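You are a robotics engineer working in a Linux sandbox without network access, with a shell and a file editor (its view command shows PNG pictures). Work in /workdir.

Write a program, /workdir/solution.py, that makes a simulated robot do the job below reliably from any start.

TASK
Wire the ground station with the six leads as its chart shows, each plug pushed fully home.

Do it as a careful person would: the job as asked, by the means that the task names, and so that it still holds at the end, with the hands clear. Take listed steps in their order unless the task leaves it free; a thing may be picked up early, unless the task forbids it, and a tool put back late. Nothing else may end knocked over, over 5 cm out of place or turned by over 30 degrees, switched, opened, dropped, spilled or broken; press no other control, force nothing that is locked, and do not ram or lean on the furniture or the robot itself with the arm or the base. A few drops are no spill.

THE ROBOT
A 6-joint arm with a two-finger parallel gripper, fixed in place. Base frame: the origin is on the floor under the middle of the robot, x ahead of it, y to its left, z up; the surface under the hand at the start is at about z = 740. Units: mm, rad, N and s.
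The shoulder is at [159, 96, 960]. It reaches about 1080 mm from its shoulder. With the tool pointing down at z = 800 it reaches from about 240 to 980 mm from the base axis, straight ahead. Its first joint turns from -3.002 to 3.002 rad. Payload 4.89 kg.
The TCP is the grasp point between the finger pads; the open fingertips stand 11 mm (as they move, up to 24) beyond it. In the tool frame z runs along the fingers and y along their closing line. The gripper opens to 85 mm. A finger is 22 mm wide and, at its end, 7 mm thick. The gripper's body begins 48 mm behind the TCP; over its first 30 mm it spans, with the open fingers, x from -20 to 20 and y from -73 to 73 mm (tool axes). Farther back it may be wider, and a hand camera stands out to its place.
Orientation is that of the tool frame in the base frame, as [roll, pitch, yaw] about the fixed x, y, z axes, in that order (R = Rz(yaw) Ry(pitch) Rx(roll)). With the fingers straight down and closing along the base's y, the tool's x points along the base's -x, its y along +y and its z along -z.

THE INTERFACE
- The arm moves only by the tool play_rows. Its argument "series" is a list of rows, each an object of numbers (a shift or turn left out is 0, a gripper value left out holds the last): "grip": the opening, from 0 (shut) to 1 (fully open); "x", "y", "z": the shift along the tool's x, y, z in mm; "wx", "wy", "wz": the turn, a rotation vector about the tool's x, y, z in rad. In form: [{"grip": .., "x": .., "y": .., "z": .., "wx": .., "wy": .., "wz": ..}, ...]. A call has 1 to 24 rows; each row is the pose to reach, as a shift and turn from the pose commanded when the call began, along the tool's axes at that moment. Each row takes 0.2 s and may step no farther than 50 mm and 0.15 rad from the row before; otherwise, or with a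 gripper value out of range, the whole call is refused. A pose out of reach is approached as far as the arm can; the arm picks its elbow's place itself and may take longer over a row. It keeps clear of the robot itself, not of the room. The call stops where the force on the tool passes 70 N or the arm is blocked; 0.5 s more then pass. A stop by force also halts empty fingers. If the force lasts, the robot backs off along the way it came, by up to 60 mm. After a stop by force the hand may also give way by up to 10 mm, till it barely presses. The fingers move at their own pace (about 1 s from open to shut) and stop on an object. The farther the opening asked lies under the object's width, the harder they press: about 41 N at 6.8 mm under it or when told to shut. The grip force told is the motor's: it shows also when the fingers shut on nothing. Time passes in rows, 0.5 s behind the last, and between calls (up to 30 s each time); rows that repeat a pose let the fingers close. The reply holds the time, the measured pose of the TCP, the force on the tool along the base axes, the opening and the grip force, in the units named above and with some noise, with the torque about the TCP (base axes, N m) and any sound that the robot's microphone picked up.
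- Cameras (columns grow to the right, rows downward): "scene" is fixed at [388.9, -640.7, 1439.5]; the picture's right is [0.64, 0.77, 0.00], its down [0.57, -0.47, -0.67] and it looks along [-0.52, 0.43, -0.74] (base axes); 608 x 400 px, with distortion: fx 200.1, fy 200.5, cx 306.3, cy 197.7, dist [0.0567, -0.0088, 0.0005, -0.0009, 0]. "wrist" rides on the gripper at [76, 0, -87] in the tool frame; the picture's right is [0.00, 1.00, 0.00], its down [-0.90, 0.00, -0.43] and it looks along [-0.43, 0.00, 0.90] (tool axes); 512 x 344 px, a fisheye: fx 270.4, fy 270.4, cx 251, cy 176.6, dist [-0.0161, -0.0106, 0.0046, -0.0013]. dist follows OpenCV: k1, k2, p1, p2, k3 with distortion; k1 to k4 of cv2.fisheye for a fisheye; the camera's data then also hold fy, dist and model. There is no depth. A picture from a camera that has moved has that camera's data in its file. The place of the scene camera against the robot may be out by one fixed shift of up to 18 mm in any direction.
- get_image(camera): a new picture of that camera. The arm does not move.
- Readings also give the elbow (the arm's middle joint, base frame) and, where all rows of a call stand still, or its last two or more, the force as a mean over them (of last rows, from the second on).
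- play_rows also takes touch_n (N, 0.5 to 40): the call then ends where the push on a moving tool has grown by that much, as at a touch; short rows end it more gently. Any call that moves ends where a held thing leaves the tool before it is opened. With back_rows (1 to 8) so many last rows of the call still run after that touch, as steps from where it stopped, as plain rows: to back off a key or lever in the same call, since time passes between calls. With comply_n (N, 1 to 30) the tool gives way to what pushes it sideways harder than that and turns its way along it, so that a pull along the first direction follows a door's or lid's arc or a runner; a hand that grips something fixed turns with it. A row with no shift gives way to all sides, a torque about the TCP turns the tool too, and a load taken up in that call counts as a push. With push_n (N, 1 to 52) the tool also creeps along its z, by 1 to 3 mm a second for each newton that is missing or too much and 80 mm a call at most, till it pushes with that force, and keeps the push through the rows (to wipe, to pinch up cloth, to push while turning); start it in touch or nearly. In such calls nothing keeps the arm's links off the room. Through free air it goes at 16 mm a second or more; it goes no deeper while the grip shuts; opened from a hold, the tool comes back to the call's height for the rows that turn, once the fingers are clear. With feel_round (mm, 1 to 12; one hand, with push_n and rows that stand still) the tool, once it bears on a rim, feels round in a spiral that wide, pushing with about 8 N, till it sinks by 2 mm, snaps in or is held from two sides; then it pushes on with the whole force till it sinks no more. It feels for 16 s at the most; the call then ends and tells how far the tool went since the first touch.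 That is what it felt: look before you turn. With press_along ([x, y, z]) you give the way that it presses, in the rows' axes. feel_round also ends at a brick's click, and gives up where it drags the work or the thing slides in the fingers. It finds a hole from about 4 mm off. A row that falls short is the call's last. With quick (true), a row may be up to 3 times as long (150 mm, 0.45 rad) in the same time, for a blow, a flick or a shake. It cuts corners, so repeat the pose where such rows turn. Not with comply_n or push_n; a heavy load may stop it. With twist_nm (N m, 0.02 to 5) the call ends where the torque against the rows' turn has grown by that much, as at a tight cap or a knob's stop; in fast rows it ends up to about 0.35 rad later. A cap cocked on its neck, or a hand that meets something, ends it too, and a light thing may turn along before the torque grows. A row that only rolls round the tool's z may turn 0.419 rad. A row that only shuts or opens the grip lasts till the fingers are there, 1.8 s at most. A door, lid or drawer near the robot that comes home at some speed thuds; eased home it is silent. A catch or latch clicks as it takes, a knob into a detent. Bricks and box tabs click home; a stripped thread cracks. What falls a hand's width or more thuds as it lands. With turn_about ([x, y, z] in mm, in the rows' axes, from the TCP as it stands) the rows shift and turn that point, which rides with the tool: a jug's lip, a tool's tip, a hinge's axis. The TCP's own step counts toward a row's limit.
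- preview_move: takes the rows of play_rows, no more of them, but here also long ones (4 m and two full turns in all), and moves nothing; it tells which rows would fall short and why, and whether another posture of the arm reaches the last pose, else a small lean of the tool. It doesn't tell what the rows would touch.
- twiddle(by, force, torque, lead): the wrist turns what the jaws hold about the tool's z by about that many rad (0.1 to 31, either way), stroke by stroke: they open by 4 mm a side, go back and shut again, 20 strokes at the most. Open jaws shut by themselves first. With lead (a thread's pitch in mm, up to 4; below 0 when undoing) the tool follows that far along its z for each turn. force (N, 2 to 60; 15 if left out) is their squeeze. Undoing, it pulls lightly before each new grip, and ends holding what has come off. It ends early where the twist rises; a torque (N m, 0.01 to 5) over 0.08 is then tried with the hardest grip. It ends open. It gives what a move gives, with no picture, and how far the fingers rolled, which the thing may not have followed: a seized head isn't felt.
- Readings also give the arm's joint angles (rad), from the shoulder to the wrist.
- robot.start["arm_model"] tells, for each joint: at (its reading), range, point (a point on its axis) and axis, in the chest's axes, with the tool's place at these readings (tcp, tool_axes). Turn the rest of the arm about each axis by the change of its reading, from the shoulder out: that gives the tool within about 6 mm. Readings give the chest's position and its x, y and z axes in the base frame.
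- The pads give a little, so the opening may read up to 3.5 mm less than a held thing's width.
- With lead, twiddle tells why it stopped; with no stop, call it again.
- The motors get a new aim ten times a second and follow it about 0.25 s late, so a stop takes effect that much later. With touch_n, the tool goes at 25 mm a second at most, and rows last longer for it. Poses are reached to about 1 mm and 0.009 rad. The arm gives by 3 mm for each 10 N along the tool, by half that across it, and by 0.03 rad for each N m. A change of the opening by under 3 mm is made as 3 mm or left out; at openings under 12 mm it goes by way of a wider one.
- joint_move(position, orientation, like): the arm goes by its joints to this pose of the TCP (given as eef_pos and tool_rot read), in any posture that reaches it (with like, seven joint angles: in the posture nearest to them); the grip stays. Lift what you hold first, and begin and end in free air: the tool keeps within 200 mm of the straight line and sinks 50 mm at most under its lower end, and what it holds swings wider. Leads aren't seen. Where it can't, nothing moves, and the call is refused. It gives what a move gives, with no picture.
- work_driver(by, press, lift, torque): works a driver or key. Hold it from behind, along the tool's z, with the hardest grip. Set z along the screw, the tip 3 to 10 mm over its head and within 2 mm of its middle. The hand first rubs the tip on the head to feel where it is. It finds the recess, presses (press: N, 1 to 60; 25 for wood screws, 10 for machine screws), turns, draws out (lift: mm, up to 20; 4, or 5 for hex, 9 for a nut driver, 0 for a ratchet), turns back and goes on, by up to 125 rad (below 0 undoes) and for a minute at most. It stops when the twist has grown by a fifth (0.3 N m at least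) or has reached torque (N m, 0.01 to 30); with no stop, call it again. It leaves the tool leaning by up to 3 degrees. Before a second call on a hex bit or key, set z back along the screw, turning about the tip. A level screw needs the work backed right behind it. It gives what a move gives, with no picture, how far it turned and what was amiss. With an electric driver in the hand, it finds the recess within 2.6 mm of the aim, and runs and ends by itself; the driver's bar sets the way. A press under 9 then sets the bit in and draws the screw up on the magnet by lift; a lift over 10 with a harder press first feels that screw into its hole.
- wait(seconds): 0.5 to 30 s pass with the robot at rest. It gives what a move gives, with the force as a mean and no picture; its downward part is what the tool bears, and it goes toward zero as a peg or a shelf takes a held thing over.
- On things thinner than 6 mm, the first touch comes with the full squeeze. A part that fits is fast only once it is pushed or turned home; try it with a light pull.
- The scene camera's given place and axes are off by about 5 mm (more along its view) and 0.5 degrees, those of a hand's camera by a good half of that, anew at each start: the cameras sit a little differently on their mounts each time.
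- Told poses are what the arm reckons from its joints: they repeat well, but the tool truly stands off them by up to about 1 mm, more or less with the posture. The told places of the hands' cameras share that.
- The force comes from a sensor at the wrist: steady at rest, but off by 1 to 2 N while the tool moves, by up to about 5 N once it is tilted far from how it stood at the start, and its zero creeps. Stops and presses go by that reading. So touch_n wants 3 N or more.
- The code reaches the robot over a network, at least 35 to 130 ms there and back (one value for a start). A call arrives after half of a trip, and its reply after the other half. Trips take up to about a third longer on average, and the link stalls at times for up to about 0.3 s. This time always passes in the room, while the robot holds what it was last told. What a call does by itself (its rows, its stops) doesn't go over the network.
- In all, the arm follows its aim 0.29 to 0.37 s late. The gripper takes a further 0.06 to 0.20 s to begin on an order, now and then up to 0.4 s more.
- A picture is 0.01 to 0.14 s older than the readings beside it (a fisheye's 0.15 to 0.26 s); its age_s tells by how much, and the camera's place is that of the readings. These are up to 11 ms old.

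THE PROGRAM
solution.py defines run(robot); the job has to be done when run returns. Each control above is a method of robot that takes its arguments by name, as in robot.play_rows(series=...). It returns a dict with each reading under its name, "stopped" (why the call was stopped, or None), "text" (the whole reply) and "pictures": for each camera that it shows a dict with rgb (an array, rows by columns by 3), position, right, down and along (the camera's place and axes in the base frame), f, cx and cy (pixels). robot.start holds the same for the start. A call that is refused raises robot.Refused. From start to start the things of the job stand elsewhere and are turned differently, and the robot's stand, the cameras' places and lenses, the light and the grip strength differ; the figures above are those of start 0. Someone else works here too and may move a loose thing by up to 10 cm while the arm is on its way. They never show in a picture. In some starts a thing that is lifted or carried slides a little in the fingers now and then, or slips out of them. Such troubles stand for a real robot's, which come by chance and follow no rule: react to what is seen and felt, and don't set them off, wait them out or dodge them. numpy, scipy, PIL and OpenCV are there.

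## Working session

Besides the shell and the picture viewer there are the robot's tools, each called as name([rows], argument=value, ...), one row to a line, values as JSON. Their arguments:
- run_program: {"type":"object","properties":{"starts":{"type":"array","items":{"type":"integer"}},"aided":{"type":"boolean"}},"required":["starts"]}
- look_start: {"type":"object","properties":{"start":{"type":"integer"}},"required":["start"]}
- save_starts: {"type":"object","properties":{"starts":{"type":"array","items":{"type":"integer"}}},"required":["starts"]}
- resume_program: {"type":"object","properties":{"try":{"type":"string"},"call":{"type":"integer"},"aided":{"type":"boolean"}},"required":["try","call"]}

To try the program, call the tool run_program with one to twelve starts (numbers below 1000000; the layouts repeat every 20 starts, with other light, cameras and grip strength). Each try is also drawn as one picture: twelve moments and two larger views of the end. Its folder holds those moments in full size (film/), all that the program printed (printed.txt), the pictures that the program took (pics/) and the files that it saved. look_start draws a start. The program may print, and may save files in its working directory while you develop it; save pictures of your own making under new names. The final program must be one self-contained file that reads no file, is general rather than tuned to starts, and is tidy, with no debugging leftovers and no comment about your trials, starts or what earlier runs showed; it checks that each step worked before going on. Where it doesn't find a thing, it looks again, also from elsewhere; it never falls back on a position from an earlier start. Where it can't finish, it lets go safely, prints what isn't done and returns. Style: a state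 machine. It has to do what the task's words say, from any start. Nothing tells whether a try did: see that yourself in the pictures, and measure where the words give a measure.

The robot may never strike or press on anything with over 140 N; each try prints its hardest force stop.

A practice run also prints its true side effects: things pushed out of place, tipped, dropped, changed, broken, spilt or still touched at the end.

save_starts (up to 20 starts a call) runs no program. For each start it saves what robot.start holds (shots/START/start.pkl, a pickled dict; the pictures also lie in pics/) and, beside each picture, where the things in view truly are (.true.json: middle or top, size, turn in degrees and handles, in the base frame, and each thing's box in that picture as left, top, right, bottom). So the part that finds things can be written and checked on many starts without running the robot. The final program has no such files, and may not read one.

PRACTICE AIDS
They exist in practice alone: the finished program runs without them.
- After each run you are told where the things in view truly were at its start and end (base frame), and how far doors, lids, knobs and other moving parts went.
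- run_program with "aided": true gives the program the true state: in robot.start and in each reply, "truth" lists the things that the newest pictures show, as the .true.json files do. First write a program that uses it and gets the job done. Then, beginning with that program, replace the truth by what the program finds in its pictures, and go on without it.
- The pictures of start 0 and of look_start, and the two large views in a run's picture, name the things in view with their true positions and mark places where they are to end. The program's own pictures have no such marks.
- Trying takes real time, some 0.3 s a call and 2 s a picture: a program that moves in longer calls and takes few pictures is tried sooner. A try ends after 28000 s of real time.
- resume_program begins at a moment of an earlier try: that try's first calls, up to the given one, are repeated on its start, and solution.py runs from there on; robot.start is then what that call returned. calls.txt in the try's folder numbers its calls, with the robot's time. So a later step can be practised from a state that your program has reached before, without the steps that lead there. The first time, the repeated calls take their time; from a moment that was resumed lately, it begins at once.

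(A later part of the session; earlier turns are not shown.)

```bash
cd /workdir; cat src/p0_head.py src/p1_arm.py
```

```text
"""Wire the ground station with its six leads.

The hand camera finds the station and is calibrated on its sockets. From then on all poses are
in the station frame: the origin is on the table under the modem's socket, x points to the back
of the station, y to its left and z up. Lengths are in mm, angles in rad, forces in N.
"""
import itertools
import math
import pickle  # DEV
from dataclasses import dataclass

import cv2
import numpy as np
from scipy import ndimage
from scipy.optimize import least_squares
from scipy.spatial.transform import Rotation

X, Y, UP = np.eye(3)
RED, YELLOW, BLUE = "power", "video", "data"

# The station as it is built: each socket's place along the row and the lead it takes.
SOCKETS = {
    "MODEM USB": (0, BLUE),
    "RECEIVER 9V": (-72, RED),
    "RECEIVER OUT": (-108, YELLOW),
    "RECORDER USB": (-172, BLUE),
    "RECORDER IN": (-208, YELLOW),
    "RECORDER OUT": (-242, YELLOW),
    "RECORDER 5V": (-276, RED),
    "POWER 9V": (-336, RED),
    "POWER 5V": (-370, RED),
    "POWER 12V": (-404, RED),
    "MONITOR IN": (-476, YELLOW),
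    "MONITOR 12V": (-518, RED),
}
# The chart, short links first, since the long ones arch over other sockets.
CHART = [
    ("POWER 12V", "MONITOR 12V"),
    ("RECORDER 5V", "POWER 5V"),
    ("RECEIVER OUT", "RECORDER IN"),
    ("RECORDER USB", "MODEM USB"),
    ("RECORDER OUT", "MONITOR IN"),
    ("RECEIVER 9V", "POWER 9V"),
]
UNITS = [  # from y, to y, colour
    (-25, 25, (175, 160, 140)),
    (-131, -49, (50, 75, 130)),
    (-299, -149, (105, 95, 95)),
    (-425, -315, (85, 130, 85)),
    (-557, -441, (70, 62, 60)),
]
PAINT = {RED: (200, 60, 50), YELLOW: (220, 180, 60), BLUE: (55, 85, 160)}
WOOD = (190, 145, 95)
TABLE_Z = 740.0  # in the base frame, roughly
SOCKET_Z = 43.0
UNIT_FRONT, UNIT_BACK = -25.0, 39.0

# A plug, from its shoulder: the pin ahead of it, the body and the strain relief behind it.
BODY, RELIEF, CORD = 26.0, 11.0, 3.5
WIDTH = {RED: 12.0, YELLOW: 12.0, BLUE: 16.0}
THICKNESS = {RED: 12.0, YELLOW: 12.0, BLUE: 8.0}
PIN = {RED: 9.0, YELLOW: 14.0, BLUE: 12.0}
PAIR_GAP = 44.0  # between the two plugs of a lead as it is laid out

FULL_OPENING = 85.0
FINGER_END, FINGER_HALF = 24.2, 11.0
CAMERA_AT = np.array([76.0, 0.0, -87.0])
CAMERA_AIM = np.array([-0.33, 0.0, 0.944])  # the middle of the view above the fingers
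HALF_TURN = np.diag([-1.0, -1.0, 1.0])


# ---------------------------------------------------------------- geometry

def norm(v):
    return float(np.linalg.norm(v))


def unit(v):
    return np.asarray(v, float) / norm(v)


def turn(vector):
    """The matrix of a rotation vector."""
    return cv2.Rodrigues(np.asarray(vector, float))[0]


def turn_vector(matrix):
    return Rotation.from_matrix(matrix).as_rotvec()


def swing(a, b):
    """The least rotation vector that takes direction a to direction b."""
    axis = np.cross(a, b)
    return axis * math.atan2(norm(axis), a @ b) / max(norm(axis), 1e-9)


def wrap(angle):
    return (angle + math.pi) % math.tau - math.pi


def toward(heading):
    return np.array([math.cos(heading), math.sin(heading), 0.0])


def heading_of(v):
    return math.atan2(v[1], v[0])


def tool_frame(heading, tilt):
    """Fingers down and tilted toward the heading, with the camera on the side behind them."""
    y = np.cross(UP, toward(heading))
    z = toward(heading) * math.sin(tilt) - UP * math.cos(tilt)
    return np.column_stack([np.cross(y, z), y, z])


def grid(origin, a, b, along_a, along_b):
    return origin + np.asarray(along_a)[:, None, None] * a + np.asarray(along_b)[None, :, None] * b


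def socket_at(name):
    return np.array([0.0, SOCKETS[name][0], SOCKET_Z])


def look_pose(target, rot, distance):
    """The tool's place from which, turned by rot, the camera sees the target at that distance."""
    return target - rot @ (CAMERA_AIM * distance + CAMERA_AT), rot


def hand_sections(opening):
    """Cross-sections (z, half x, inner y, outer y) of one finger and its links, tip first."""
    half = opening / 2
    end = FINGER_END - 13 * (opening / FULL_OPENING) ** 2
    return [(end, 11, half, half + 7), (end - 37, 11, half, half + 15),
            (end - 45, 18, half - 4, half + 24), (-48, 20, 0, 60 + half * 0.3), (-78, 20, 0, 62)]


# ---------------------------------------------------------------- camera

class View:
    """A picture, with its lens and the camera's pose in the working frame."""

    def __init__(self, picture, frame, mount=np.zeros(6), hand=None):
        origin, axes = frame
        rot = np.column_stack([picture["right"], picture["down"], picture["along"]])
        self.rgb = picture["rgb"]
        self.pos = (picture["position"] + rot @ mount[:3] - origin) @ axes
        self.rot = axes.T @ rot @ turn(mount[3:] / 100)
        self.focal = np.array([picture["f"], picture["fy"]])
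        self.centre = np.array([picture["cx"], picture["cy"]])
        self.fisheye = picture["model"] == "fisheye"
        self.dist = np.r_[picture["dist"][:4 if self.fisheye else 2][::-1], 1.0]
        self.hand = hand
        self.colours = None

    def project(self, points):
        q = (points - self.pos) @ self.rot
        r = np.hypot(q[..., 0], q[..., 1]) + 1e-9
        angle = np.arctan2(r, q[..., 2]) if self.fisheye else r / np.maximum(q[..., 2], 1)
        scale = angle * np.polyval(self.dist, np.minimum(angle, 1.8) ** 2) / r
        return q[..., :2] * scale[..., None] * self.focal + self.centre

    def ray(self, pixels):
        """The directions in which the hand camera sees these pixels."""
        m = (pixels - self.centre) / self.focal
        angle = bent = np.hypot(m[..., 0], m[..., 1]) + 1e-9
        for _ in range(5):
            angle = bent / np.polyval(self.dist, angle ** 2)
        side = m * (np.sin(angle) / bent)[..., None]
        return np.concatenate([side, np.cos(angle)[..., None]], -1) @ self.rot.T

    def at_height(self, pixels, z):
        ray = self.ray(pixels)
        return self.pos + ray * ((z - self.pos[2]) / ray[..., 2])[..., None]

    def sample(self, image, points):
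        """The image's values where a 2-d array of points is seen; zero outside the picture."""
        return cv2.remap(image, self.project(points).astype(np.float32), None, cv2.INTER_LINEAR)


# ---------------------------------------------------------------- arm

class Kinematics:
    """The arm's joints, from the model that the robot gives, in the working frame."""

    def __init__(self, start, frame):
        model = start["arm_model"]
        chest = frame[1].T @ np.array(start["chest axes"]).T
        offset = (start["chest position"] - frame[0]) @ frame[1]
        self.joints = [i for i, axis in enumerate(model["axis"]) if np.any(axis)]
        self.zero = np.array(model["at"])[self.joints]
        self.limits = np.array(model["range"])[self.joints]
        self.points = np.array(model["point"])[self.joints] @ chest.T + offset
        self.axes = np.array([unit(model["axis"][i]) for i in self.joints]) @ chest.T
        self.tcp = chest @ model["tcp"] + offset
        self.tool = chest @ np.array(model["tool_axes"]).T

    def forward(self, q):
        """The tool's position and axes, and each joint's point and axis."""
        rot, shift, points, axes = np.eye(3), np.zeros(3), [], []
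        for point, axis, angle in zip(self.points, self.axes, q - self.zero):
            points.append(rot @ point + shift)
            axes.append(rot @ axis)
            rot = rot @ turn(axis * angle)
            shift = points[-1] - rot @ point
        return rot @ self.tcp + shift, rot @ self.tool, np.array(points), np.array(axes)

    def follow(self, q, pos, rot):
        """The joint angles near q that reach the pose, whatever their limits, or None."""
        for _ in range(40):
            p, r, points, axes = self.forward(q)
            error = np.r_[(pos - p) / 300, cv2.Rodrigues(rot @ r.T)[0].ravel()]
            if np.abs(error).max() < 2e-3:
                return q
            jacobian = np.vstack([np.cross(axes, p - points).T / 300, axes.T])
            step = jacobian.T @ np.linalg.solve(jacobian @ jacobian.T + 1e-3 * np.eye(6), error)
            q = q + step * min(1, 0.4 / np.abs(step).max())
        return None

    def solve(self, pos, rot):
        """The joint angles that reach the pose in the arm's usual posture, or None."""
        q = self.zero.copy()
        q[0] += wrap(heading_of(pos - self.points[0]) - heading_of(self.tcp - self.points[0]))
        r = self.forward(q)[1]
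        q = self.follow(q, pos, turn(swing(r[:, 2], rot[:, 2])) @ r)
        if q is not None:
            roll = self.forward(q)[1].T @ rot
            q[5] = wrap(q[5] + math.atan2(roll[1, 0], roll[0, 0]))
        return q

    def allows(self, q, margin=0.03):
        return (q is not None and np.all(q > self.limits[:, 0] + margin)
                and np.all(q < self.limits[:, 1] - margin))


class Blocked(Exception):
    """A move through free air did not arrive."""


def between(a, b, step, angle=0.13):
    """Evenly spaced poses on the straight way from pose a (left out) to pose b."""
    spin = turn_vector(b[1] @ a[1].T)
    n = max(1, math.ceil(norm(b[0] - a[0]) / step), math.ceil(norm(spin) / angle))
    return [(a[0] + (b[0] - a[0]) * k / n, turn(spin * k / n) @ a[1]) for k in range(1, n + 1)]


class Arm:
    """Moves the tool through poses (position, axes) of the working frame."""

    def __init__(self, robot):
        self.robot = robot
        self.reply = robot.start
        self.mount = np.zeros(6)
        self.use_frame(np.zeros(3), np.eye(3))

    def use_frame(self, origin, axes):
        self.frame = (origin, axes)
        self.kin = Kinematics(self.robot.start, self.frame)
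        self.read(self.reply)
        self.aim = self.pose

    def read(self, reply):
        origin, axes = self.frame
        self.reply = reply
        self.pose = ((reply["eef_pos"] - origin) @ axes,
                     axes.T @ Rotation.from_euler("xyz", reply["tool_rot"]).as_matrix())
        self.force = np.array(reply.get("mean force") or reply["contact_force"]) @ axes
        self.opening = reply["gripper_width"]
        self.q = np.array(reply["joint angles"])[self.kin.joints]

    def rows(self, poses, opening=None):
        pos, rot = self.aim
        rows = []
        for p, r in poses:
            values = np.r_[(p - pos) @ rot, turn_vector(rot.T @ r)].tolist()
            rows.append(dict(zip(("x", "y", "z", "wx", "wy", "wz"), values)))
            if opening is not None:
                rows[-1]["grip"] = float(opening / FULL_OPENING)
        return rows

    def play(self, poses, opening=None, **options):
        """One call of the robot. Returns why it was stopped, or None."""
        self.read(self.robot.play_rows(series=self.rows(poses, opening), **options))
        self.aim = poses[-1]
        return self.reply["stopped"]

    def move(self, poses, opening=None, rest=2):
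        """Follow the poses through free air and come to rest at the last."""
        poses = poses + [poses[-1]] * rest
        for i in range(0, len(poses), 20):
            stopped = self.play(poses[i:i + 20], opening)
            missed = (norm(self.aim[0] - self.pose[0]) > 8
                      or norm(turn_vector(self.aim[1].T @ self.pose[1])) > 0.06)
            if stopped or missed:
                self.aim = self.pose
                raise Blocked(stopped or "the arm fell short")

    def reaches(self, poses):
        """Whether the robot can follow these poses without meeting itself or a joint's stop."""
        keep = np.unique(np.linspace(0, len(poses) - 1, 24).round().astype(int))
        try:
            reply = self.robot.preview_move(series=self.rows([poses[i] for i in keep]))
        except self.robot.Refused:
            return False
        return reply["text"].startswith("every row is in reach")

    def route(self, goal, height, start=None, step=45):
        """Poses from start to goal by way of that height, turning as the joints allow."""
        start = start or self.aim
        q0, q1 = self.kin.solve(*start), self.kin.solve(*goal)
        if q0 is None or not self.kin.allows(q1, 0.01):
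            return None
        a, b = (np.r_[p[:2], max(p[2], height)] for p in (start[0], goal[0]))
        spin = sum(norm(turn_vector(self.kin.forward(q0 + (q1 - q0) * k / 4)[1].T
                                    @ self.kin.forward(q0 + (q1 - q0) * (k + 1) / 4)[1])) for k in range(4))
        n = max(1, math.ceil(norm(b - a) / step), math.ceil(spin / 0.125))
        corners = [start, (a, start[1])]
        corners += [(a + (b - a) * k / n, self.kin.forward(q0 + (q1 - q0) * k / n)[1]) for k in range(1, n)]
        corners += [(b, goal[1]), goal]
        poses = []
        for last, pose in itertools.pairwise(corners):
            if norm(pose[0] - last[0]) > 0.5 or norm(pose[1] - last[1]) > 1e-3:
                poses += between(last, pose, step + 1, 0.148)
        return poses or [goal]

    def picture(self):
        reply = self.robot.get_image(camera="wrist")
        self.truth = reply.get("truth")  # DEV
        return reply["pictures"]["wrist"]

    def view(self):
        picture = self.picture()
        view = View(picture, self.frame, self.mount, (self.pose, self.opening))
        view.truth, view.frame = self.truth, self.frame  # DEV
        return view
```

```bash
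cd /workdir; cat src/p2_station.py src/p3_plugs.py
```

```text
# ---------------------------------------------------------------- finding the station

def lab(rgb):
    return cv2.cvtColor(rgb.astype(np.float32) / 255, cv2.COLOR_RGB2Lab)


def station_frame(modem, heading):
    return modem - UP * SOCKET_Z, turn(UP * heading)


def find_station(view, middle):
    """Match the row of units around that place: (score, the modem's socket, heading)."""
    cell = 3.0
    xs, ys = np.arange(-36, 48, cell), np.arange(-570, 36, cell)
    x, y = np.meshgrid(xs, ys, indexing="ij")
    model = np.full(x.shape + (3,), WOOD, np.uint8)
    for low, high, colour in UNITS:
        model[(y > low) & (y < high) & (x > UNIT_FRONT) & (x < UNIT_BACK)] = colour
    for place, kind in SOCKETS.values():
        model[np.hypot(x, y - place) < 7.5] = PAINT[kind]
    model, image = (cv2.GaussianBlur(lab(i) * np.float32([0.4, 1, 1]), (0, 0), 1) for i in (model, view.rgb))
    middle = np.r_[middle[:2], TABLE_Z + SOCKET_Z]
    span = np.arange(-660, 660, cell)

    def match(heading):
        a, b = toward(heading), toward(heading + math.pi / 2)
        scores = cv2.matchTemplate(view.sample(image, grid(middle, a, b, span, span)), model,
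                                   cv2.TM_CCOEFF_NORMED)
        _, score, _, (j, i) = cv2.minMaxLoc(scores)
        return score, middle + (span[i] - xs[0]) * a + (span[j] - ys[0]) * b, heading

    rough = max(map(match, np.radians(np.arange(0, 360, 5))), key=lambda m: m[0])[2]
    return max(map(match, rough + np.radians(np.arange(-3, 3.1, 0.5))), key=lambda m: m[0])


def find_ring(view, image, name, reach):
    """The pixel at the middle of an empty socket's coloured ring, or None."""
    cell, kind, place = 0.25, SOCKETS[name][1], socket_at(name)
    inside = np.all(np.abs(view.project(place) - view.centre) < view.centre - 20)
    if not inside or unit(view.pos - place)[2] < 0.45:
        return None
    x, y = np.abs(np.mgrid[-12:12.1:cell, -12:12.1:cell])
    if kind == BLUE:
        ring = (x < 6.3) & (y < 10) & ~((x < 3.3) & (y < 7))
    else:
        ring = (np.hypot(x, y) < 7.5) & (np.hypot(x, y) > 3.9)
    channel = image @ np.float32({RED: (0, 1, 0), YELLOW: (0.5, 0, 1), BLUE: (0, 0, -1)}[kind])
    span = np.arange(-12 - reach, 12.1 + reach, cell)
    scores = cv2.matchTemplate(view.sample(channel, grid(place, X, Y, span, span)),
                               cv2.GaussianBlur(ring.astype(np.float32), (0, 0), 0.8 / cell),
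                               cv2.TM_CCOEFF_NORMED)
    _, score, _, (j, i) = cv2.minMaxLoc(scores)
    if score < 0.72 or min(i, j) == 0 or max(i, j) == len(scores) - 1:
        return None
    di, dj = ((a - c) / (a - 2 * b + c) / 2 for a, b, c in (scores[i - 1:i + 2, j], scores[i, j - 1:j + 2]))
    return view.project(place + np.array([(i + di) * cell - reach, (j + dj) * cell - reach, 0]))


def calibrate(pictures, frame):
    """Fit the station's frame and the camera's mount to the rings in the pictures, or give None."""
    def unpack(x):
        return (frame[0] + x[:3], turn(UP * x[3] / 100) @ frame[1]), x[4:]

    def errors(x, rings):
        views = [View(picture, *unpack(x)) for picture in pictures]
        return np.concatenate([views[k].project(place) - pixel for k, place, pixel in rings]
                              + [x[4:7] / 10, x[7:] / 2])

    x = np.zeros(10)
    for reach in (10, 3):
        rings = []
        for k, picture in enumerate(pictures):
            view, image = View(picture, *unpack(x)), lab(picture["rgb"])
            found = [(k, socket_at(name), find_ring(view, image, name, reach)) for name in SOCKETS]
            rings += [ring for ring in found if ring[2] is not None]
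        if len(rings) < 15:
            return None
        fit = least_squares(errors, x, args=(rings,), loss="soft_l1", f_scale=0.5)
        x = fit.x
    return unpack(x) if np.median(np.abs(fit.fun)) < 0.5 else None


# ---------------------------------------------------------------- finding the plugs

@dataclass
class Plug:
    """The middle of a plug's body and its axes: toward the pin, across the width, across the thickness."""
    kind: str
    pos: np.ndarray
    rot: np.ndarray
    match: float = 0.0

    @property
    def axis(self):
        return self.rot[:, 0]

    def along(self, distance):
        return self.pos + self.axis * distance

    def __repr__(self):  # DEV
        return "%s(%.1f %.1f %.1f h%.0f t%.0f r%.0f m%.2f)" % (self.kind[0], *self.pos, math.degrees(heading_of(self.axis)), math.degrees(math.asin(-self.axis[2])), math.degrees(math.atan(self.rot[2, 1] / self.rot[2, 2])), self.match)  # DEV


def plug_axes(heading, dip=0.0, roll=0.0):
    return turn(UP * heading) @ turn(Y * dip) @ turn(X * roll)


def unhidden(view):
    """1 where a picture shows the room, 0 on the fingers and in the lens's dark corners."""
    (pos, rot), opening = view.hand
    mask = np.zeros(view.rgb.shape[:2], np.uint8)
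    cv2.circle(mask, view.centre.astype(int).tolist(), 268, 1, -1)
    for side in (-1, 1):
        rings = [np.array([[x * half, y * side, z] for x in (-1, 0, 1) for y in (inner - 1, outer + 1)])
                 for z, half, inner, outer in hand_sections(opening)]
        for pair in itertools.pairwise(rings):
            outline = view.project(np.vstack(pair) @ rot.T + pos).astype(np.int32)
            cv2.fillConvexPoly(mask, cv2.convexHull(outline), 0)
    return cv2.erode(mask, np.ones((7, 7), np.uint8)).astype(np.float32)


def colours(view):
    """For each kind of lead, how much of each pixel has its colour, judged against the wood."""
    if view.colours is None:
        rgb = cv2.GaussianBlur(view.rgb.astype(np.float32), (0, 0), 0.6)
        log = np.log(rgb + 12)
        a, b = log[..., 0] - log[..., 1], log[..., 1] - log[..., 2]
        wood = (rgb[..., 0] > 80) & (rgb[..., 0] < 245) & (a > 0.08) & (a < 0.34) & (b > 0.17) & (b < 0.45)
        a0, b0 = (np.median(a[wood]), np.median(b[wood])) if wood.sum() > 3000 else (0.2, 0.3)
        a, b = a - a0, b - b0
        lit = np.clip((rgb - 20) / 25, 0, 1)
        burnt = np.clip((rgb - 238) / 10, 0, 1)
        green = cv2.dilate(np.minimum(-0.22 - a, b + 0.25).clip(0) * (1 - burnt[..., 0]), np.ones((5, 5), np.uint8))
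        yellow = b - 1.5 * np.maximum(a, -0.16 * (1 - burnt[..., 0])) - 3 * green
        yellow = (yellow - 0.07) * (1 + burnt[..., 0])
        around = cv2.medianBlur(view.rgb, 41).astype(np.float32)
        shine = np.maximum((185 - rgb[..., 2]) / 25, (243 - around[..., 1]) / 8 * (around[..., 0] > 220) * (rgb[..., 2] < 240))
        yellow = np.maximum(yellow, 0.35 * np.clip((rgb[..., 1] - 248) / 4, 0, 1) * shine.clip(0, 1))
        signals = {RED: ((a - 0.5 * b.clip(0) - 0.1) * lit[..., 0], 0.25),
                   YELLOW: (yellow * lit[..., 0], 0.19),
                   BLUE: ((-a - b - 0.5) * lit[..., 2], 0.25)}
        view.colours = {}
        for kind, (signal, faint) in signals.items():
            peak = cv2.dilate(signal, np.ones((5, 5), np.uint8))
            view.colours[kind] = np.clip(signal / np.clip(peak, faint, 2.2 * faint), 0, 1).astype(np.float32)
        view.open = unhidden(view)
    return view.colours


def seen(views, kind, points):
    """Per view, the lead's colour at a 2-d array of points; NaN where the view doesn't show them."""
    values = [view.sample(colours(view)[kind], points) for view in views]
    return np.array([np.where(view.sample(view.open, points) > 0.99, value, np.nan)
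                     for view, value in zip(views, values)])


def outline_gap(kind, pos, rot, origins, rays):
    """By how much each ray misses the coloured part of a plug (below 0: it hits)."""
    r = rays @ rot
    o = (origins - pos) @ rot
    slant = np.abs(r)
    across = np.sqrt(np.maximum(1 - r * r, 1e-4))
    gaps = []
    body = np.array([BODY, WIDTH[kind] - 0.6, THICKNESS[kind] - 0.6]) / 2
    for middle, half, rounding in ((0, body - 2, 2), (-BODY / 2 - 2, (2, 0, 0), 3.4), (-BODY / 2 - 10, (7, 0, 0), 2.2)):
        reach = slant @ np.array([[0, half[2], half[1]], [half[2], 0, half[0]], [half[1], half[0], 0]])
        gap = (np.abs(np.cross(o - X * middle, r)) - reach) / across
        gaps.append(gap.max(1) - rounding)
    return np.min(gaps, 0)


class Outline:
    """The pixels round a place in several views, to which the outline of a plug is fitted."""

    def __init__(self, views, kind, place, in_hand=False):
        self.kind, parts = kind, []
        for view in views:
            image, distance = colours(view)[kind], norm(place - view.pos)
            size = distance / view.focal[0]
            span = np.arange(-30 / size, 30 / size, 1 if in_hand else max(1, round(0.9 / size))).round()
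            pixels = (view.project(place).round() + np.dstack(np.meshgrid(span, span))).reshape(-1, 2)
            pixels = pixels[np.all((pixels >= 0) & (pixels < image.shape[::-1]), 1)]
            column, row = pixels.astype(int).T
            keep = (view.open[row, column] > 0) | in_hand
            shown = view.sample(view.open, grid(place, X, Y, (-7, 0, 7), (-7, 0, 7))).mean()
            if in_hand or shown > 0.8 and distance < 520:
                n = keep.sum()
                parts.append((np.tile(view.pos, (n, 1)), view.ray(pixels[keep]), image[row, column][keep],
                              np.full(n, 0.25 + 0.4 * size), np.full(n, len(parts))))
        self.views = len(parts)
        if parts:
            self.origins, self.rays, self.values, self.blur, self.index = map(np.concatenate, zip(*parts))

    def gap(self, pos, rot, keep=slice(None)):
        return outline_gap(self.kind, pos, rot, self.origins[keep], self.rays[keep])

    def match(self, pos, rot, keep=slice(None)):
        """The colour inside the outline less that just outside it: 1 is a perfect match."""
        gap, values, index = self.gap(pos, rot, keep), self.values[keep], self.index[keep]
        inside, outside = (np.bincount(index, values * zone, self.views) / (np.bincount(index, zone, self.views) + 1)
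                           for zone in (gap < -0.4, (gap > 1) & (gap < 4.5)))
        return float(np.mean(np.sort(inside - outside)[self.views > 2:]))

    def fit(self, pos, rot, free=np.eye(6)):
        """Shift and turn a plug, in the ways that the rows of free allow, till its outline fits."""
        def place(x):
            x = x @ free
            return pos + x[:3], turn(x[3:] / 12) @ rot

        def errors(x):
            cover = 0.5 - 0.5 * np.tanh(self.gap(*place(x), keep) / (2 * blur))
            return np.r_[cover - self.values[keep], 0.1 * x]

        for reach, soft in ((8, 1.0), (4, 0.0)):
            keep = np.flatnonzero(self.gap(pos, rot) < reach)
            blur = self.blur[keep] + soft
            pos, rot = place(least_squares(errors, np.zeros(len(free)), loss="soft_l1", f_scale=0.3,
                                           ftol=1e-3, max_nfev=12).x)
        return Plug(self.kind, pos, rot, self.match(pos, rot))

    def search(self, place):
        """The plug that best explains the pixels, however it is turned."""
        rough = slice(None, None, 5)
        turns = [plug_axes(heading, dip) for dip in (-0.5, 0, 0.5, 1.0, 1.45)
                 for heading in np.arange(0, math.tau, math.tau / 16)]
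        rot = max(turns, key=lambda r: self.match(place, r, rough))
        best = self.fit(place, rot)
        others = [best.rot @ HALF_TURN, best.rot @ turn(X * (math.pi / 2 if self.kind == BLUE else math.pi / 4))]
        return max([best] + [self.fit(best.pos, r) for r in others], key=lambda plug: plug.match)


def thick_places(views, kind):
    """Points in space where several views show a patch of the colour that is thicker than a cord."""
    heights = np.arange(5.0, 120, 3)
    places = []
    for view in views:
        thick = cv2.distanceTransform((colours(view)[kind] * view.open > 0.5).astype(np.uint8), cv2.DIST_L2, 5)
        ridge = cv2.GaussianBlur(thick, (0, 0), 2.5)
        rows, columns = np.nonzero((ridge == cv2.dilate(ridge, np.ones((9, 9), np.uint8))) & (thick > 2))
        for row, column in zip(rows, columns):
            ray = view.ray(np.array([column, row], float))
            line = view.pos + ray * ((heights - view.pos[2]) / ray[2])[:, None]
            distance = norm(line[0] - view.pos)
            if ray[2] > -0.3 or distance > 520 or not 3.6 < thick[row, column] * distance / view.focal[0] < 15:
                continue
            patch = line[:, None] + np.array([[0, 0, 0], [3, 0, 0], [-3, 0, 0], [0, 3, 0], [0, -3, 0]])
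            others = np.ma.masked_invalid(seen([v for v in views if v is not view], kind, patch).mean(2))
            scores = (others.mean(0) - 0.15 / np.maximum(others.count(0), 1)).filled(0) - heights * 0.002
            scores[~may_hold_plug(line)] = 0
            if scores.max() > 0.4:
                places.append((scores.max(), line[scores.argmax()]))
    return [place for _, place in sorted(places, key=lambda p: -p[0])]


def may_hold_plug(points):
    """Whether these points lie on the bench, outside the units and not right on a socket."""
    x, y, z = points.T
    in_unit = (x > UNIT_FRONT - 2) & (x < UNIT_BACK + 2) & (y > UNITS[-1][0]) & (y < UNITS[0][1]) & (z < SOCKET_Z + 2)
    behind = (x > 30) & (z > 60) | (x > 75) & (y > -560)
    return (x > -380) & (x < 200) & (y > -800) & (y < 130) & ~in_unit & ~behind


def settle(outline, plug):
    """Refit a plug that is all but flat on the table as lying there."""
    if plug.pos[2] > THICKNESS[plug.kind] / 2 + 2.5 or abs(plug.axis[2]) > 0.14:
        return plug
    flat = outline.fit(np.r_[plug.pos[:2], THICKNESS[plug.kind] / 2], plug_axes(heading_of(plug.axis)),
                       np.eye(6)[[0, 1, 5]])
    return flat if flat.match > plug.match - 0.04 else plug


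def overlap(a, b):
    return np.all(np.abs((a.pos - b.pos) @ b.rot) < (BODY - 2, 8, 14))


def find_plugs(views, kind, near=None):
    """The plugs of a kind that the views show, best match first."""
    plugs, tried = [], []
    for place in thick_places(views, kind):
        if near is not None and norm(place - near) > 45:
            continue
        if any(norm(place - plug.pos) < 15 for plug in plugs) or any(norm(place - p) < 6 for p in tried):
            continue
        tried.append(place)
        outline = Outline(views, kind, place)
        if outline.views < 2:
            continue
        plug = settle(outline, outline.search(place))
        if plug.match > 0.55 and plug.pos[2] > 0 and may_hold_plug(np.array([plug.along(-10), plug.along(10)])).all():
            plugs.append(plug)
    plugs.sort(key=lambda plug: -plug.match)
    return [plug for i, plug in enumerate(plugs) if not any(overlap(plug, other) for other in plugs[:i])]
```

```bash
cd /workdir; cat src/p4_plan.py src/p5_job.py
```

```text
# ---------------------------------------------------------------- planning

FIXTURES = [  # boxes (low corner, high corner) that the hand keeps out of
    ((-900, -1500, -100), (900, 900, 0)),                                  # table
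    ((-38, -572, 0), (52, 38, 7)),                                         # board
    ((UNIT_FRONT, UNITS[-1][0], 0), (UNIT_BACK, UNITS[0][1], SOCKET_Z)),   # units
    ((40, -128, 0), (78, 10, 120)),                                        # aerials
    ((35, -560, 0), (72, -438, 118)),                                      # screen
    ((80, -540, 0), (400, 10, 100)),                                       # chart
    ((105, -540, 0), (400, 10, 200)),
    ((135, -540, 0), (400, 10, 300)),
    ((330, -1500, 0), (900, 900, 900)),                                    # wall
]
PICK_GAP = 16.0  # the fingers open this much wider than the plug
LIFT = 50.0


def hand_points(opening):
    """Points of the hand in the tool frame, each with the room that it needs."""
    points = []
    for (z0, x0, in0, out0), (z1, x1, in1, out1) in itertools.pairwise(hand_sections(opening)):
        for f in (0, 0.25, 0.5, 0.75):
            z, x, inner, outer = z0 + (z1 - z0) * f, x0 + (x1 - x0) * f, in0 + (in1 - in0) * f, out0 + (out1 - out0) * f
            room = 0.5 + min(5, 0.12 * (FINGER_END - z))
            points += [(x * a, y * b, z, room) for a in (-1, 0, 1) for b in (-1, 1)
                       for y in np.linspace(inner, outer, 2 if z > -15 else 4)]
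    points += [(0, 0, z, 46) for z in range(-110, -220, -25)]
    points += [(0, 0, -242, 66), (82, 0, -100, 30), (55, 0, -112, 16)]
    points += [(-48, y, z, 14) for y in (-12, 12) for z in (-82, -108)]
    return np.array(points)


def clearance(points, room, boxes):
    low, high = boxes[:, 0, None], boxes[:, 1, None]
    outside = np.maximum(low - points, points - high)
    return (np.linalg.norm(outside.clip(0), axis=-1) + outside.max(-1).clip(None, 0)).min(0) - room


@dataclass
class Grasp:
    """A pose of the tool on a plug, and the plug as it then sits in the tool frame."""
    pose: tuple
    held: Plug
    width: float
    cost: float


def tool_for(held, pos, rot):
    """The tool's pose that puts the held plug at pos, turned by rot."""
    tool = rot @ held.rot.T
    return pos - tool @ held.pos, tool


def upright(lean):
    """The axes of a plug that points down, held by a tool that points toward the heading lean."""
    return plug_axes(lean + math.pi, math.pi / 2)


def over_socket(held, name, rot, height):
    """The tool's pose with the tip of the held plug's pin at that height over the socket."""
    return tool_for(held, socket_at(name) + UP * (height + PIN[held.kind] + BODY / 2), rot)


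def approach_of(pose):
    """The way in to a grasp: a pose to look from, one just over the plug, and the grasp."""
    pos, rot = pose
    return [(pos - rot[:, 2] * 50 + UP * 28, rot), (pos - rot[:, 2] * 8 + UP * 14, rot), pose]


def withdrawal(pose):
    pos, rot = pose
    return [(pos - rot[:, 2] * 45 + UP * 12, rot), (pos - rot[:, 2] * 80 + UP * 60, rot)]


def make_grasp(plug, slope, skew, camera_ahead, raised=0.0):
    """Fingers at that slope to the plug, from behind it; the plug turns by skew as they shut."""
    dip = math.asin(np.clip(-plug.axis[2], -1, 1))
    rot = plug_axes(heading_of(plug.axis), dip) @ turn(UP * skew)
    on_edge = plug.kind == BLUE and abs(plug.rot[:, 1] @ rot[:, 2]) > 0.8
    tool = rot @ turn(Y * (slope - math.pi / 2)) @ np.diag([1.0, -1, -1])
    if slope < math.pi / 2:
        corner, back = -FINGER_HALF, 4 + 2 * FINGER_HALF * math.sin(slope) - BODY / 2
    else:
        corner, back = FINGER_HALF, BODY / 2 - 2 * FINGER_HALF * math.sin(slope) - 4
    pos = plug.pos - rot[:, 0] * back - rot[:, 2] * 5 - tool @ [corner, 0, FINGER_END]
    lowest = pos[2] + tool[2, 2] * FINGER_END - abs(tool[2, 0]) * FINGER_HALF - abs(tool[2, 1]) * 20
    pos = pos + rot[:, 2] * max(0, 1.3 + raised - lowest) / max(rot[2, 2], 0.5)
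    if not camera_ahead:
        tool = tool @ HALF_TURN
    held = Plug(plug.kind, (plug.pos - pos) @ tool, tool.T @ rot)
    cost = abs(slope - 0.8) * 4 + abs(skew) * 5 + 3 * (not camera_ahead) + raised * 0.4
    return Grasp((pos, tool), held, THICKNESS[plug.kind] if on_edge else WIDTH[plug.kind], cost)


def carry_path(held, start, name, lean, way):
    """Tip the plug's pin down and only then swing the hand round it, so that the cord stays off the hand."""
    rot = start[1] @ held.rot
    tip_down = swing(rot[:, 0], -UP)
    left = upright(lean) @ (turn(tip_down) @ rot).T
    swing_round = (math.atan2(left[1, 0], left[0, 0]) * way) % math.tau * way
    if abs(swing_round) > 1.25 * math.pi:
        return None, None
    first = start[0] + start[1] @ held.pos
    last = socket_at(name) + (-60, 0, 30 + PIN[held.kind] + BODY / 2)
    n = max(20, math.ceil(11 + 8 * abs(swing_round)), math.ceil(norm(last - first) / 14))
    poses = []
    for f in np.arange(1, n + 1) / n:
        r = turn(UP * swing_round * max(0, (f - 0.2) / 0.8)) @ turn(tip_down * min(1, f / 0.55)) @ rot
        poses += between(poses[-1] if poses else start, tool_for(held, first + (last - first) * f, r), 45, 0.148)
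    return poses + between(poses[-1], over_socket(held, name, upright(lean), 20), 25), swing_round


class Planner:
    """Chooses grasps and paths that keep the hand and wrist clear of the station."""

    def __init__(self, arm, plugged, views, plugs):
        self.arm, self.views, self.plugs = arm, views, plugs
        standing = [(socket_at(name) - (8, 9, 0), socket_at(name) + (8, 9, BODY + RELIEF)) for name in plugged]
        self.boxes = np.array(FIXTURES + standing, float)

    def hand_fits(self, poses, opening):
        hand = hand_points(opening)
        return all(clearance(hand[:, :3] @ rot.T + pos, hand[:, 3], self.boxes).min() >= 0 for pos, rot in poses)

    def arm_fits(self, poses):
        """Whether the joints can follow the poses, with the wrist clear."""
        kin = self.arm.kin
        q = kin.solve(*poses[0])
        for pose in poses:
            q = q if q is None else kin.follow(q, *pose)
            if not kin.allows(q) or clearance(kin.forward(q)[2][3:5], 66, self.boxes).min() < 0:
                return False
        return True

    def robot_agrees(self, poses):
        way = self.arm.route(poses[0], TRAVEL_Z)
        return way is not None and self.arm.reaches(way[::3] + poses)

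    def in_the_way(self, plug, grasp):
        """How much of other leads lies where the fingers come down and shut."""
        pos, rot = grasp.pose[0] + grasp.pose[1] @ grasp.held.pos, grasp.pose[1] @ grasp.held.rot
        side = np.arange(grasp.width / 2 + 3.5, (grasp.width + PICK_GAP) / 2 + 9, 1.5)
        points = grid(pos, rot[:, 0], rot[:, 1], np.arange(-17, 9, 2.0), np.r_[-side, side])
        points[..., 2] = CORD / 2
        cover = sum(np.ma.masked_invalid(seen(self.views, kind, points)).min(0).filled(0).mean() for kind in PAINT)
        near = sum(np.linalg.norm(points - other.pos, axis=-1).min() < 11 for other in self.plugs
                   if norm(other.pos - plug.pos) > 8)
        return float(cover + near)

    def grasps(self, plug, slopes):
        """The grasps with room for the hand, best first."""
        found = []
        for slope, skew, ahead in itertools.product(slopes, (0, 0.07, -0.07, 0.15, -0.15, 0.28, -0.28), (True, False)):
            grasp = make_grasp(plug, slope, skew, ahead)
            if self.hand_fits(approach_of(grasp.pose), grasp.width + PICK_GAP):
                clutter = self.in_the_way(plug, grasp)
                if clutter > 0.04:
                    grasp = make_grasp(plug, slope, skew, ahead, CORD - 0.7)
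                grasp.cost += 12 * clutter
                if self.arm_fits(approach_of(grasp.pose)):
                    found.append(grasp)
        return sorted(found, key=lambda grasp: grasp.cost)

    def carries(self, grasp, start, name):
        """(cost, path, lean) for the ways to take a held plug from start to its socket, best first."""
        if grasp.held.kind != BLUE:
            leans = (0, 0.2, -0.2, 0.4, -0.4, 0.7, -0.7, 1.0, -1.0)
        else:
            leans = (0,) if grasp.width == WIDTH[BLUE] else (math.pi / 2, -math.pi / 2)
        options = []
        for lean in leans:
            down = [over_socket(grasp.held, name, upright(lean), height) for height in (0, -PIN[grasp.held.kind])]
            if self.hand_fits(down + withdrawal(down[-1]), grasp.width + 9):
                for way in (1, -1):
                    path, swing_round = carry_path(grasp.held, start, name, lean, way)
                    if path:
                        options.append((0.5 * abs(swing_round) + 0.8 * lean ** 2, path, lean, down))
        for cost, path, lean, down in sorted(options, key=lambda option: option[0]):
            if self.hand_fits(path[::2], grasp.width) and self.arm_fits([start] + path[::3] + down):
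                yield cost, path + down[:1], lean

    def direct(self, plug, name):
        """(cost, grasp, lean) to pick the plug up and plug it in at one go, or None."""
        previews = 0
        for grasp in self.grasps(plug, np.radians([35, 40, 46, 52, 58, 65, 72]))[:40]:
            lifted = (grasp.pose[0] + UP * LIFT, grasp.pose[1])
            for cost, path, lean in itertools.islice(self.carries(grasp, lifted, name), 2):
                if self.robot_agrees(approach_of(grasp.pose) * 2 + [lifted] + path[::4] + path[-1:]):
                    return grasp.cost + cost, grasp, lean
                previews += 1
                if previews > 24:
                    return None
        return None

    def restage(self, plug, name, anchor):
        """(grasp, tool pose) to lay the plug down where it can be picked up for its socket, or None."""
        spots = []
        for x, dy, heading in itertools.product((-110, -150, -190), np.arange(-160, 161, 40), np.arange(-8, 8) * math.pi / 8):
            centre = anchor if anchor is not None else plug.pos
            spot = Plug(plug.kind, np.array([x, min(centre[1] + dy, -10), THICKNESS[plug.kind] / 2]), plug_axes(heading))
            cost = norm(spot.pos - plug.pos) / 60 + abs(wrap(heading - heading_of(plug.axis))) * 1.5
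            if anchor is not None:
                away = (spot.pos - anchor) * (1, 1, 0)
                cost += abs(norm(away) - 190) / 20 + 3 * abs(wrap(heading - heading_of(away)))
            spots.append((cost, spot))
        spots = [(cost + 15 * self.crowding(spot, plug), spot) for cost, spot in sorted(spots, key=lambda s: s[0])[:80]]
        grasps = self.grasps(plug, np.radians([46, 60, 75, 89, 105, 120]))
        grasps.sort(key=lambda grasp: grasp.cost + 6 * (1 + grasp.pose[1][2, 2]))
        for _, spot in sorted(spots, key=lambda s: s[0])[:25]:
            if norm(spot.pos - plug.pos) < 20 and spot.axis @ plug.axis > 0.95:
                continue
            ideal = [make_grasp(spot, 0.85, 0, True)]
            if not any(self.hand_fits(approach_of(g.pose), 30) and self.arm_fits(approach_of(g.pose))
                       and self.robot_agrees(approach_of(g.pose)) for g in ideal):
                continue
            for grasp in grasps[:12]:
                path = lay_path(grasp.held, grasp.pose, spot)
                if (self.hand_fits(path, grasp.width + 8) and self.arm_fits([grasp.pose] + path[::2])
                        and self.robot_agrees(approach_of(grasp.pose) + path)):
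                    return grasp, spot
        return None

    def crowding(self, spot, plug):
        """How much of other leads lies round a spot."""
        points = grid(spot.pos * (1, 1, 0.4), spot.axis, spot.rot[:, 1], np.arange(-40, 30, 3.0), np.arange(-24, 25, 3.0))
        own = np.linalg.norm(points - plug.pos, axis=-1) < 22
        return float(sum((np.ma.masked_invalid(seen(self.views, kind, points)).min(0).filled(0) * ~own).mean()
                         for kind in PAINT))


def lay_path(held, start, spot):
    """From the tool's pose at start, over to where the held plug lies just above the spot."""
    pos, rot = tool_for(held, spot.pos, spot.rot)
    lowest = pos[2] + rot[2, 2] * FINGER_END - abs(rot[2, 0]) * FINGER_HALF
    end = (pos + UP * max(0.5, 1.8 - lowest), rot)
    corners = [start, (start[0] + UP * 25, start[1]), (end[0] + UP * 30, rot), end]
    return [pose for a, b in itertools.pairwise(corners) for pose in between(a, b, 18, 0.11)]


# ---------------------------------------------------------------- the job

TRAVEL_Z = 190.0
SURVEY = [(-110, -10), (-150, -160), (-100, -310), (-150, -460), (-110, -610)]


def pair_cost(a, b, known):
    """How unlike two ends of one lead that lies loose these plugs are."""
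    gap = (b.pos - a.pos) @ plug_axes(heading_of(a.axis + b.axis))
    laid_out = ((abs(gap[1]) - PAIR_GAP) / 10) ** 2 + (gap[0] / 10) ** 2 + (norm(a.axis - b.axis) / 0.25) ** 2
    as_before = [(norm(a.pos - p.pos) + norm(b.pos - q.pos)) / 12 for pair in known for p, q in (pair, pair[::-1])]
    return min([math.log1p(laid_out) * 2] + as_before)


def pairings(plugs, count):
    """All ways to pick that many pairs from the plugs."""
    if count == 0:
        yield []
    elif len(plugs) >= 2 * count:
        for other in plugs[1:]:
            for rest in pairings([p for p in plugs[1:] if p is not other], count - 1):
                yield [(plugs[0], other)] + rest
        yield from pairings(plugs[1:], count)


class Job:
    """The state machine: each state is a method that returns the next state, or None at the end."""

    def __init__(self, robot):
        self.robot, self.arm = robot, Arm(robot)
        self.plugged = set()
        self.pairs = {kind: [] for kind in PAINT}
        self.tries = dict.fromkeys(SOCKETS, 0)
        self.searches = 0
        self.saved = 0  # DEV

    def log(self, *a):  # DEV
        print("%.0f" % self.arm.reply["time"], *a, file=open("log.txt", "a"))  # DEV

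    def save(self, tag, views, **more):  # DEV
        self.saved += 1  # DEV
        pickle.dump(([{k: x for k, x in v.__dict__.items() if k not in ("colours", "open")} for v in views], set(self.plugged), more), open("v%03d_%s.pkl" % (self.saved, tag), "wb"))  # DEV

    def run(self):
        state = self.locate
        while state:
            try:
                state = state()
            except Blocked as reason:
                print("A move was stopped:", reason)
                state = self.back_off

    # ---- helpers

    def go(self, goal, height, opening=None):
        """Travel to the goal if the arm can; tells whether it did."""
        way = self.arm.route(goal, height)
        if way is None or not self.arm.reaches(way):
            return False
        self.arm.move(way, opening)
        return True

    def look_at(self, x, y, distance=310, tilts=(-0.08, 0.1, 0.3, -0.3)):
        for tilt in tilts:
            if self.go(look_pose(np.array([x, y, 0.0]), tool_frame(0, tilt), distance), TRAVEL_Z, FULL_OPENING):
                return [self.arm.view()]
        return []

    def open_links(self, kind):
        """The links of a kind with no plug in yet, and those with one."""
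        links = [link for link in CHART if SOCKETS[link[0]][1] == kind]
        return [[link for link in links if len(self.plugged & set(link)) == n] for n in (0, 1)]

    # ---- states

    def locate(self):
        """Find the station from above, first where the scene camera suggests, then all round."""
        arm = self.arm
        arm.use_frame(np.zeros(3), np.eye(3))
        bearing = heading_of(self.robot.start["eef_pos"])
        score, modem, heading = find_station(View(self.robot.start["pictures"]["scene"], arm.frame), toward(bearing) * 550)
        places = [modem - toward(heading + math.pi / 2) * 260] if score > 0.4 else []
        places += [toward(bearing + change) * 750 for change in (0, 0.5, -0.5, 1.0, -1.0)]
        for place in places[self.searches:]:
            self.searches += 1
            side = heading_of(place)
            goal = (toward(side) * np.clip(norm(place[:2]) - 20, 560, 700) + UP * (TABLE_Z + 410), tool_frame(side, -0.15))
            if self.go(goal, goal[0][2], FULL_OPENING):
                score, modem, heading = find_station(arm.view(), place)
                self.log("station", round(score, 2))  # DEV
                if score > 0.5:
                    arm.use_frame(*station_frame(modem, heading))
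                    return self.calibrate
        return self.finish

    def calibrate(self):
        """Look at the sockets from many sides, to fix both the station and the camera's mount."""
        pictures = []
        for y, tilts, roll, distance in ((-100, (-0.35, -0.1, 0.1), 0, 200), (-400, (-0.35, -0.1, 0.1), 0, 200),
                                         (-400, (0.55, 0.4), 0, 240), (-120, (0.55, 0.4), 0, 240),
                                         (-150, (0.4,), 1.4, 230), (-250, (0.7, 0.55), 2.6, 220)):
            poses = (look_pose(np.array([0, y, SOCKET_Z]), tool_frame(0, tilt) @ turn(UP * roll), distance) for tilt in tilts)
            if any(self.go(pose, 0) for pose in poses):
                pictures.append(self.arm.picture())
        result = calibrate(pictures, self.arm.frame) if len(pictures) > 2 else None
        if result is None:
            return self.locate
        frame, self.arm.mount = result
        self.arm.use_frame(*frame)
        return self.survey

    def survey(self):
        places = SURVEY if self.arm.pose[0][1] > -300 else SURVEY[::-1]
        self.views = [view for place in places for view in self.look_at(*place)]
        self.save("survey", self.views)  # DEV
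        self.robot.get_image(camera="scene")  # DEV
        return self.choose

    def choose(self):
        """Pick the next plug and its socket: a lead that is half in comes first."""
        todo = [link for link in CHART if not self.plugged >= set(link) and max(self.tries[name] for name in link) < 5]
        if not todo:
            return self.finish
        link = max(todo, key=lambda link: len(self.plugged & set(link)))
        kind = SOCKETS[link[0]][1]
        free, half = self.open_links(kind)
        found = [p for p in find_plugs(self.views, kind)
                 if all(norm(p.pos - socket_at(name) - UP * BODY / 2) > 16 for name in self.plugged)]
        self.log(link, found)  # DEV
        plugs = found[:2 * len(free) + len(half)]
        count = min(len(free), len(plugs) // 2)
        pairs = min(pairings(plugs, count), key=lambda pairs: sum(pair_cost(*pair, self.pairs[kind]) for pair in pairs))
        names = [name for name in link if name not in self.plugged]
        if len(names) == 1:
            ends = [p for p in plugs if not any(p is q for pair in pairs for q in pair)]
            anchor = socket_at(next(name for name in link if name in self.plugged))
        else:
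            pairs.sort(key=lambda pair: pair[0].pos[1] + pair[1].pos[1])
            rank = sorted(free, key=lambda link: sum(SOCKETS[name][0] for name in link)).index(link)
            ends, anchor = list(pairs[min(rank, len(pairs) - 1)]) if pairs else [], None
        self.pairs[kind] = [pair for pair in pairs if not any(pair[0] is end for end in ends)]
        if not ends:
            self.tries[names[0]] += 1
            return self.survey
        middle = np.mean([end.pos[1] for end in ends])
        self.socket = names[0] if kind == BLUE else min(names, key=lambda name: abs(SOCKETS[name][0] - middle))
        self.tries[self.socket] += 1
        self.planner = Planner(self.arm, self.plugged, self.views, found)
        plans = [(plan, end) for end in ends if (plan := self.planner.direct(end, self.socket))]
        if plans:
            def cost(option):
                (cost, grasp, _), end = option
                side = np.sign(self.arm.kin.solve(*grasp.pose)[5])
                return cost - 0.6 * side * np.sign(end.pos[1] - middle)
            (_, self.grasp, self.lean), self.plug = min(plans, key=cost)
            self.spot = None
        else:
            self.plug = ends[0]
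            plan = self.planner.restage(self.plug, self.socket, anchor)
            if plan is None:
                self.log("no plan")  # DEV
                return self.survey
            self.grasp, self.spot = plan
        self.log(" ->", self.socket, self.plug, "spot", self.spot, "held", self.grasp.held, "cost %.1f" % self.grasp.cost, "q6 %.2f" % self.arm.kin.solve(*self.grasp.pose)[5], "lean", self.spot or self.lean)  # DEV
        return self.approach

    def approach(self):
        """Look at the plug from close by and follow it if it lies a little off."""
        arm, plug, grasp = self.arm, self.plug, self.grasp
        if not self.go(approach_of(grasp.pose)[0], TRAVEL_Z, grasp.width + PICK_GAP):
            return self.survey
        view = arm.view()
        self.save("near", [view], plug=plug.__dict__)  # DEV
        outline = Outline([view], plug.kind, plug.pos)
        if outline.views:
            now = outline.fit(plug.pos, plug.rot, np.eye(6)[[0, 1, 5]])
            self.log("  near", now, (now.pos - plug.pos).round(1))  # DEV
            if now.match < 0.55 or norm(now.pos - plug.pos) > 7:
                return self.survey
            change = now.rot @ plug.rot.T
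            grasp.pose = (now.pos + change @ (grasp.pose[0] - plug.pos), change @ grasp.pose[1])
        return self.grip

    def grip(self):
        arm, grasp = self.arm, self.grasp
        _, over, pose = approach_of(grasp.pose)
        arm.move(between(arm.aim, over, 20) + between(over, pose, 7))
        self.log("  down", arm.force.round(1), (arm.pose[0] - pose[0]).round(1))  # DEV
        arm.move([pose], 0, rest=1)
        self.log("  shut", arm.opening, arm.force.round(1))  # DEV
        if abs(arm.opening - grasp.width) > 1.5:
            self.save("miss", [arm.view()])  # DEV
            return self.let_go
        if self.spot is not None:
            return self.lay_down
        arm.move(between(pose, (pose[0] + UP * LIFT, pose[1]), 18))
        self.in_hand("lifted")
        return self.carry

    def in_hand(self, tag):
        held, (pos, rot) = self.grasp.held, self.arm.pose
        view = self.arm.view()
        self.save(tag, [view], held=held.__dict__)  # DEV
        outline = Outline([view], held.kind, pos + rot @ held.pos, True)
        axes = rot @ held.rot
        free = np.array([np.r_[axes[:, 0], 0, 0, 0], np.r_[axes[:, 1], 0, 0, 0], np.r_[axes[:, 2], 0, 0, 0], np.r_[0, 0, 0, axes[:, 1]]])
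        now = outline.fit(pos + rot @ held.pos, axes, free)
        self.log("  ", tag, self.arm.opening, ((now.pos - pos - rot @ held.pos) @ axes).round(1), "pitch %.0f" % math.degrees(turn_vector(axes.T @ now.rot)[1]), "m%.2f" % now.match)  # DEV

    def carry(self):
        arm = self.arm
        options = [o for o in self.planner.carries(self.grasp, arm.aim, self.socket) if o[2] == self.lean]
        if not options:
            self.log("no carry")  # DEV
            return self.let_go
        path = options[0][1]
        arm.move(path[:-1])
        self.robot.get_image(camera="scene")  # DEV
        self.in_hand("hover")
        if abs(arm.opening - self.grasp.width) > 1.5:
            return self.let_go
        return self.insert

    def insert(self):
        arm, held = self.arm, self.grasp.held
        rot = upright(self.lean)

        def at(height):
            return over_socket(held, self.socket, rot, height)

        def report(tag):  # DEV
            self.log("  ", tag, (arm.pose[0] - at(0)[0]).round(1), arm.force.round(1), arm.reply.get("heard"), (arm.reply["stopped"] or "")[:20])  # DEV

        arm.aim = arm.pose
        arm.move(between(arm.aim, at(5), 8))
        arm.aim = arm.pose
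        arm.play(between(arm.aim, at(-PIN[held.kind] - 6), 1.2), touch_n=5)
        report("touch")  # DEV
        heard = "snap" in str(arm.reply.get("heard"))
        if not heard:
            arm.aim = arm.pose
            arm.play([arm.aim] * 4, push_n=22, feel_round=4, press_along=(-UP @ arm.pose[1]).tolist())
            report("feel")  # DEV
            heard = "snap" in str(arm.reply.get("heard"))
        arm.aim = arm.pose
        if not heard:
            arm.play(between(arm.aim, (arm.aim[0] - UP * 14, arm.aim[1]), 2) + [(arm.aim[0] - UP * 14, arm.aim[1])] * 2)
            report("push")  # DEV
            heard = "snap" in str(arm.reply.get("heard"))
            arm.play([arm.pose] * 3)
        if heard:
            self.plugged.add(self.socket)
            return self.release
        self.save("fail", [arm.view()])  # DEV
        arm.play(between(arm.aim, at(25), 4))
        arm.move(between(arm.aim, (arm.aim[0] - X * 90, arm.aim[1]), 20))
        return self.let_go

    def release(self):
        arm = self.arm
        arm.play([arm.aim] * 2, self.grasp.width + 9)
        self.log("  open", (arm.pose[0] - arm.aim[0]).round(1), arm.force.round(1))  # DEV
        arm.aim = arm.pose
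        first, second = withdrawal(arm.aim)
        arm.move(between(arm.aim, first, 15) + between(first, second, 25), rest=0)
        return self.survey

    def lay_down(self):
        self.arm.move(lay_path(self.grasp.held, self.arm.aim, self.spot))
        return self.let_go

    def let_go(self):
        arm = self.arm
        arm.play([arm.aim] * 2, self.grasp.width + PICK_GAP)
        arm.move(between(arm.aim, (arm.aim[0] + UP * 40 - arm.aim[1][:, 2] * 30, arm.aim[1]), 15), rest=0)
        return self.survey

    def back_off(self):
        arm = self.arm
        self.blocks = getattr(self, "blocks", 0) + 1
        if self.blocks > 6:
            return None
        arm.play([arm.aim] * 2, max(arm.opening, 30))
        arm.play(between(arm.aim, (arm.aim[0] + UP * 60 - arm.aim[1][:, 2] * 30, arm.aim[1]), 15))
        return self.survey

    def finish(self):
        missing = [name for name in SOCKETS if name not in self.plugged]
        print("Not plugged in: " + ", ".join(missing) if missing else "All six leads are plugged in.")
        return None


def run(robot):
    Job(robot).run()
```

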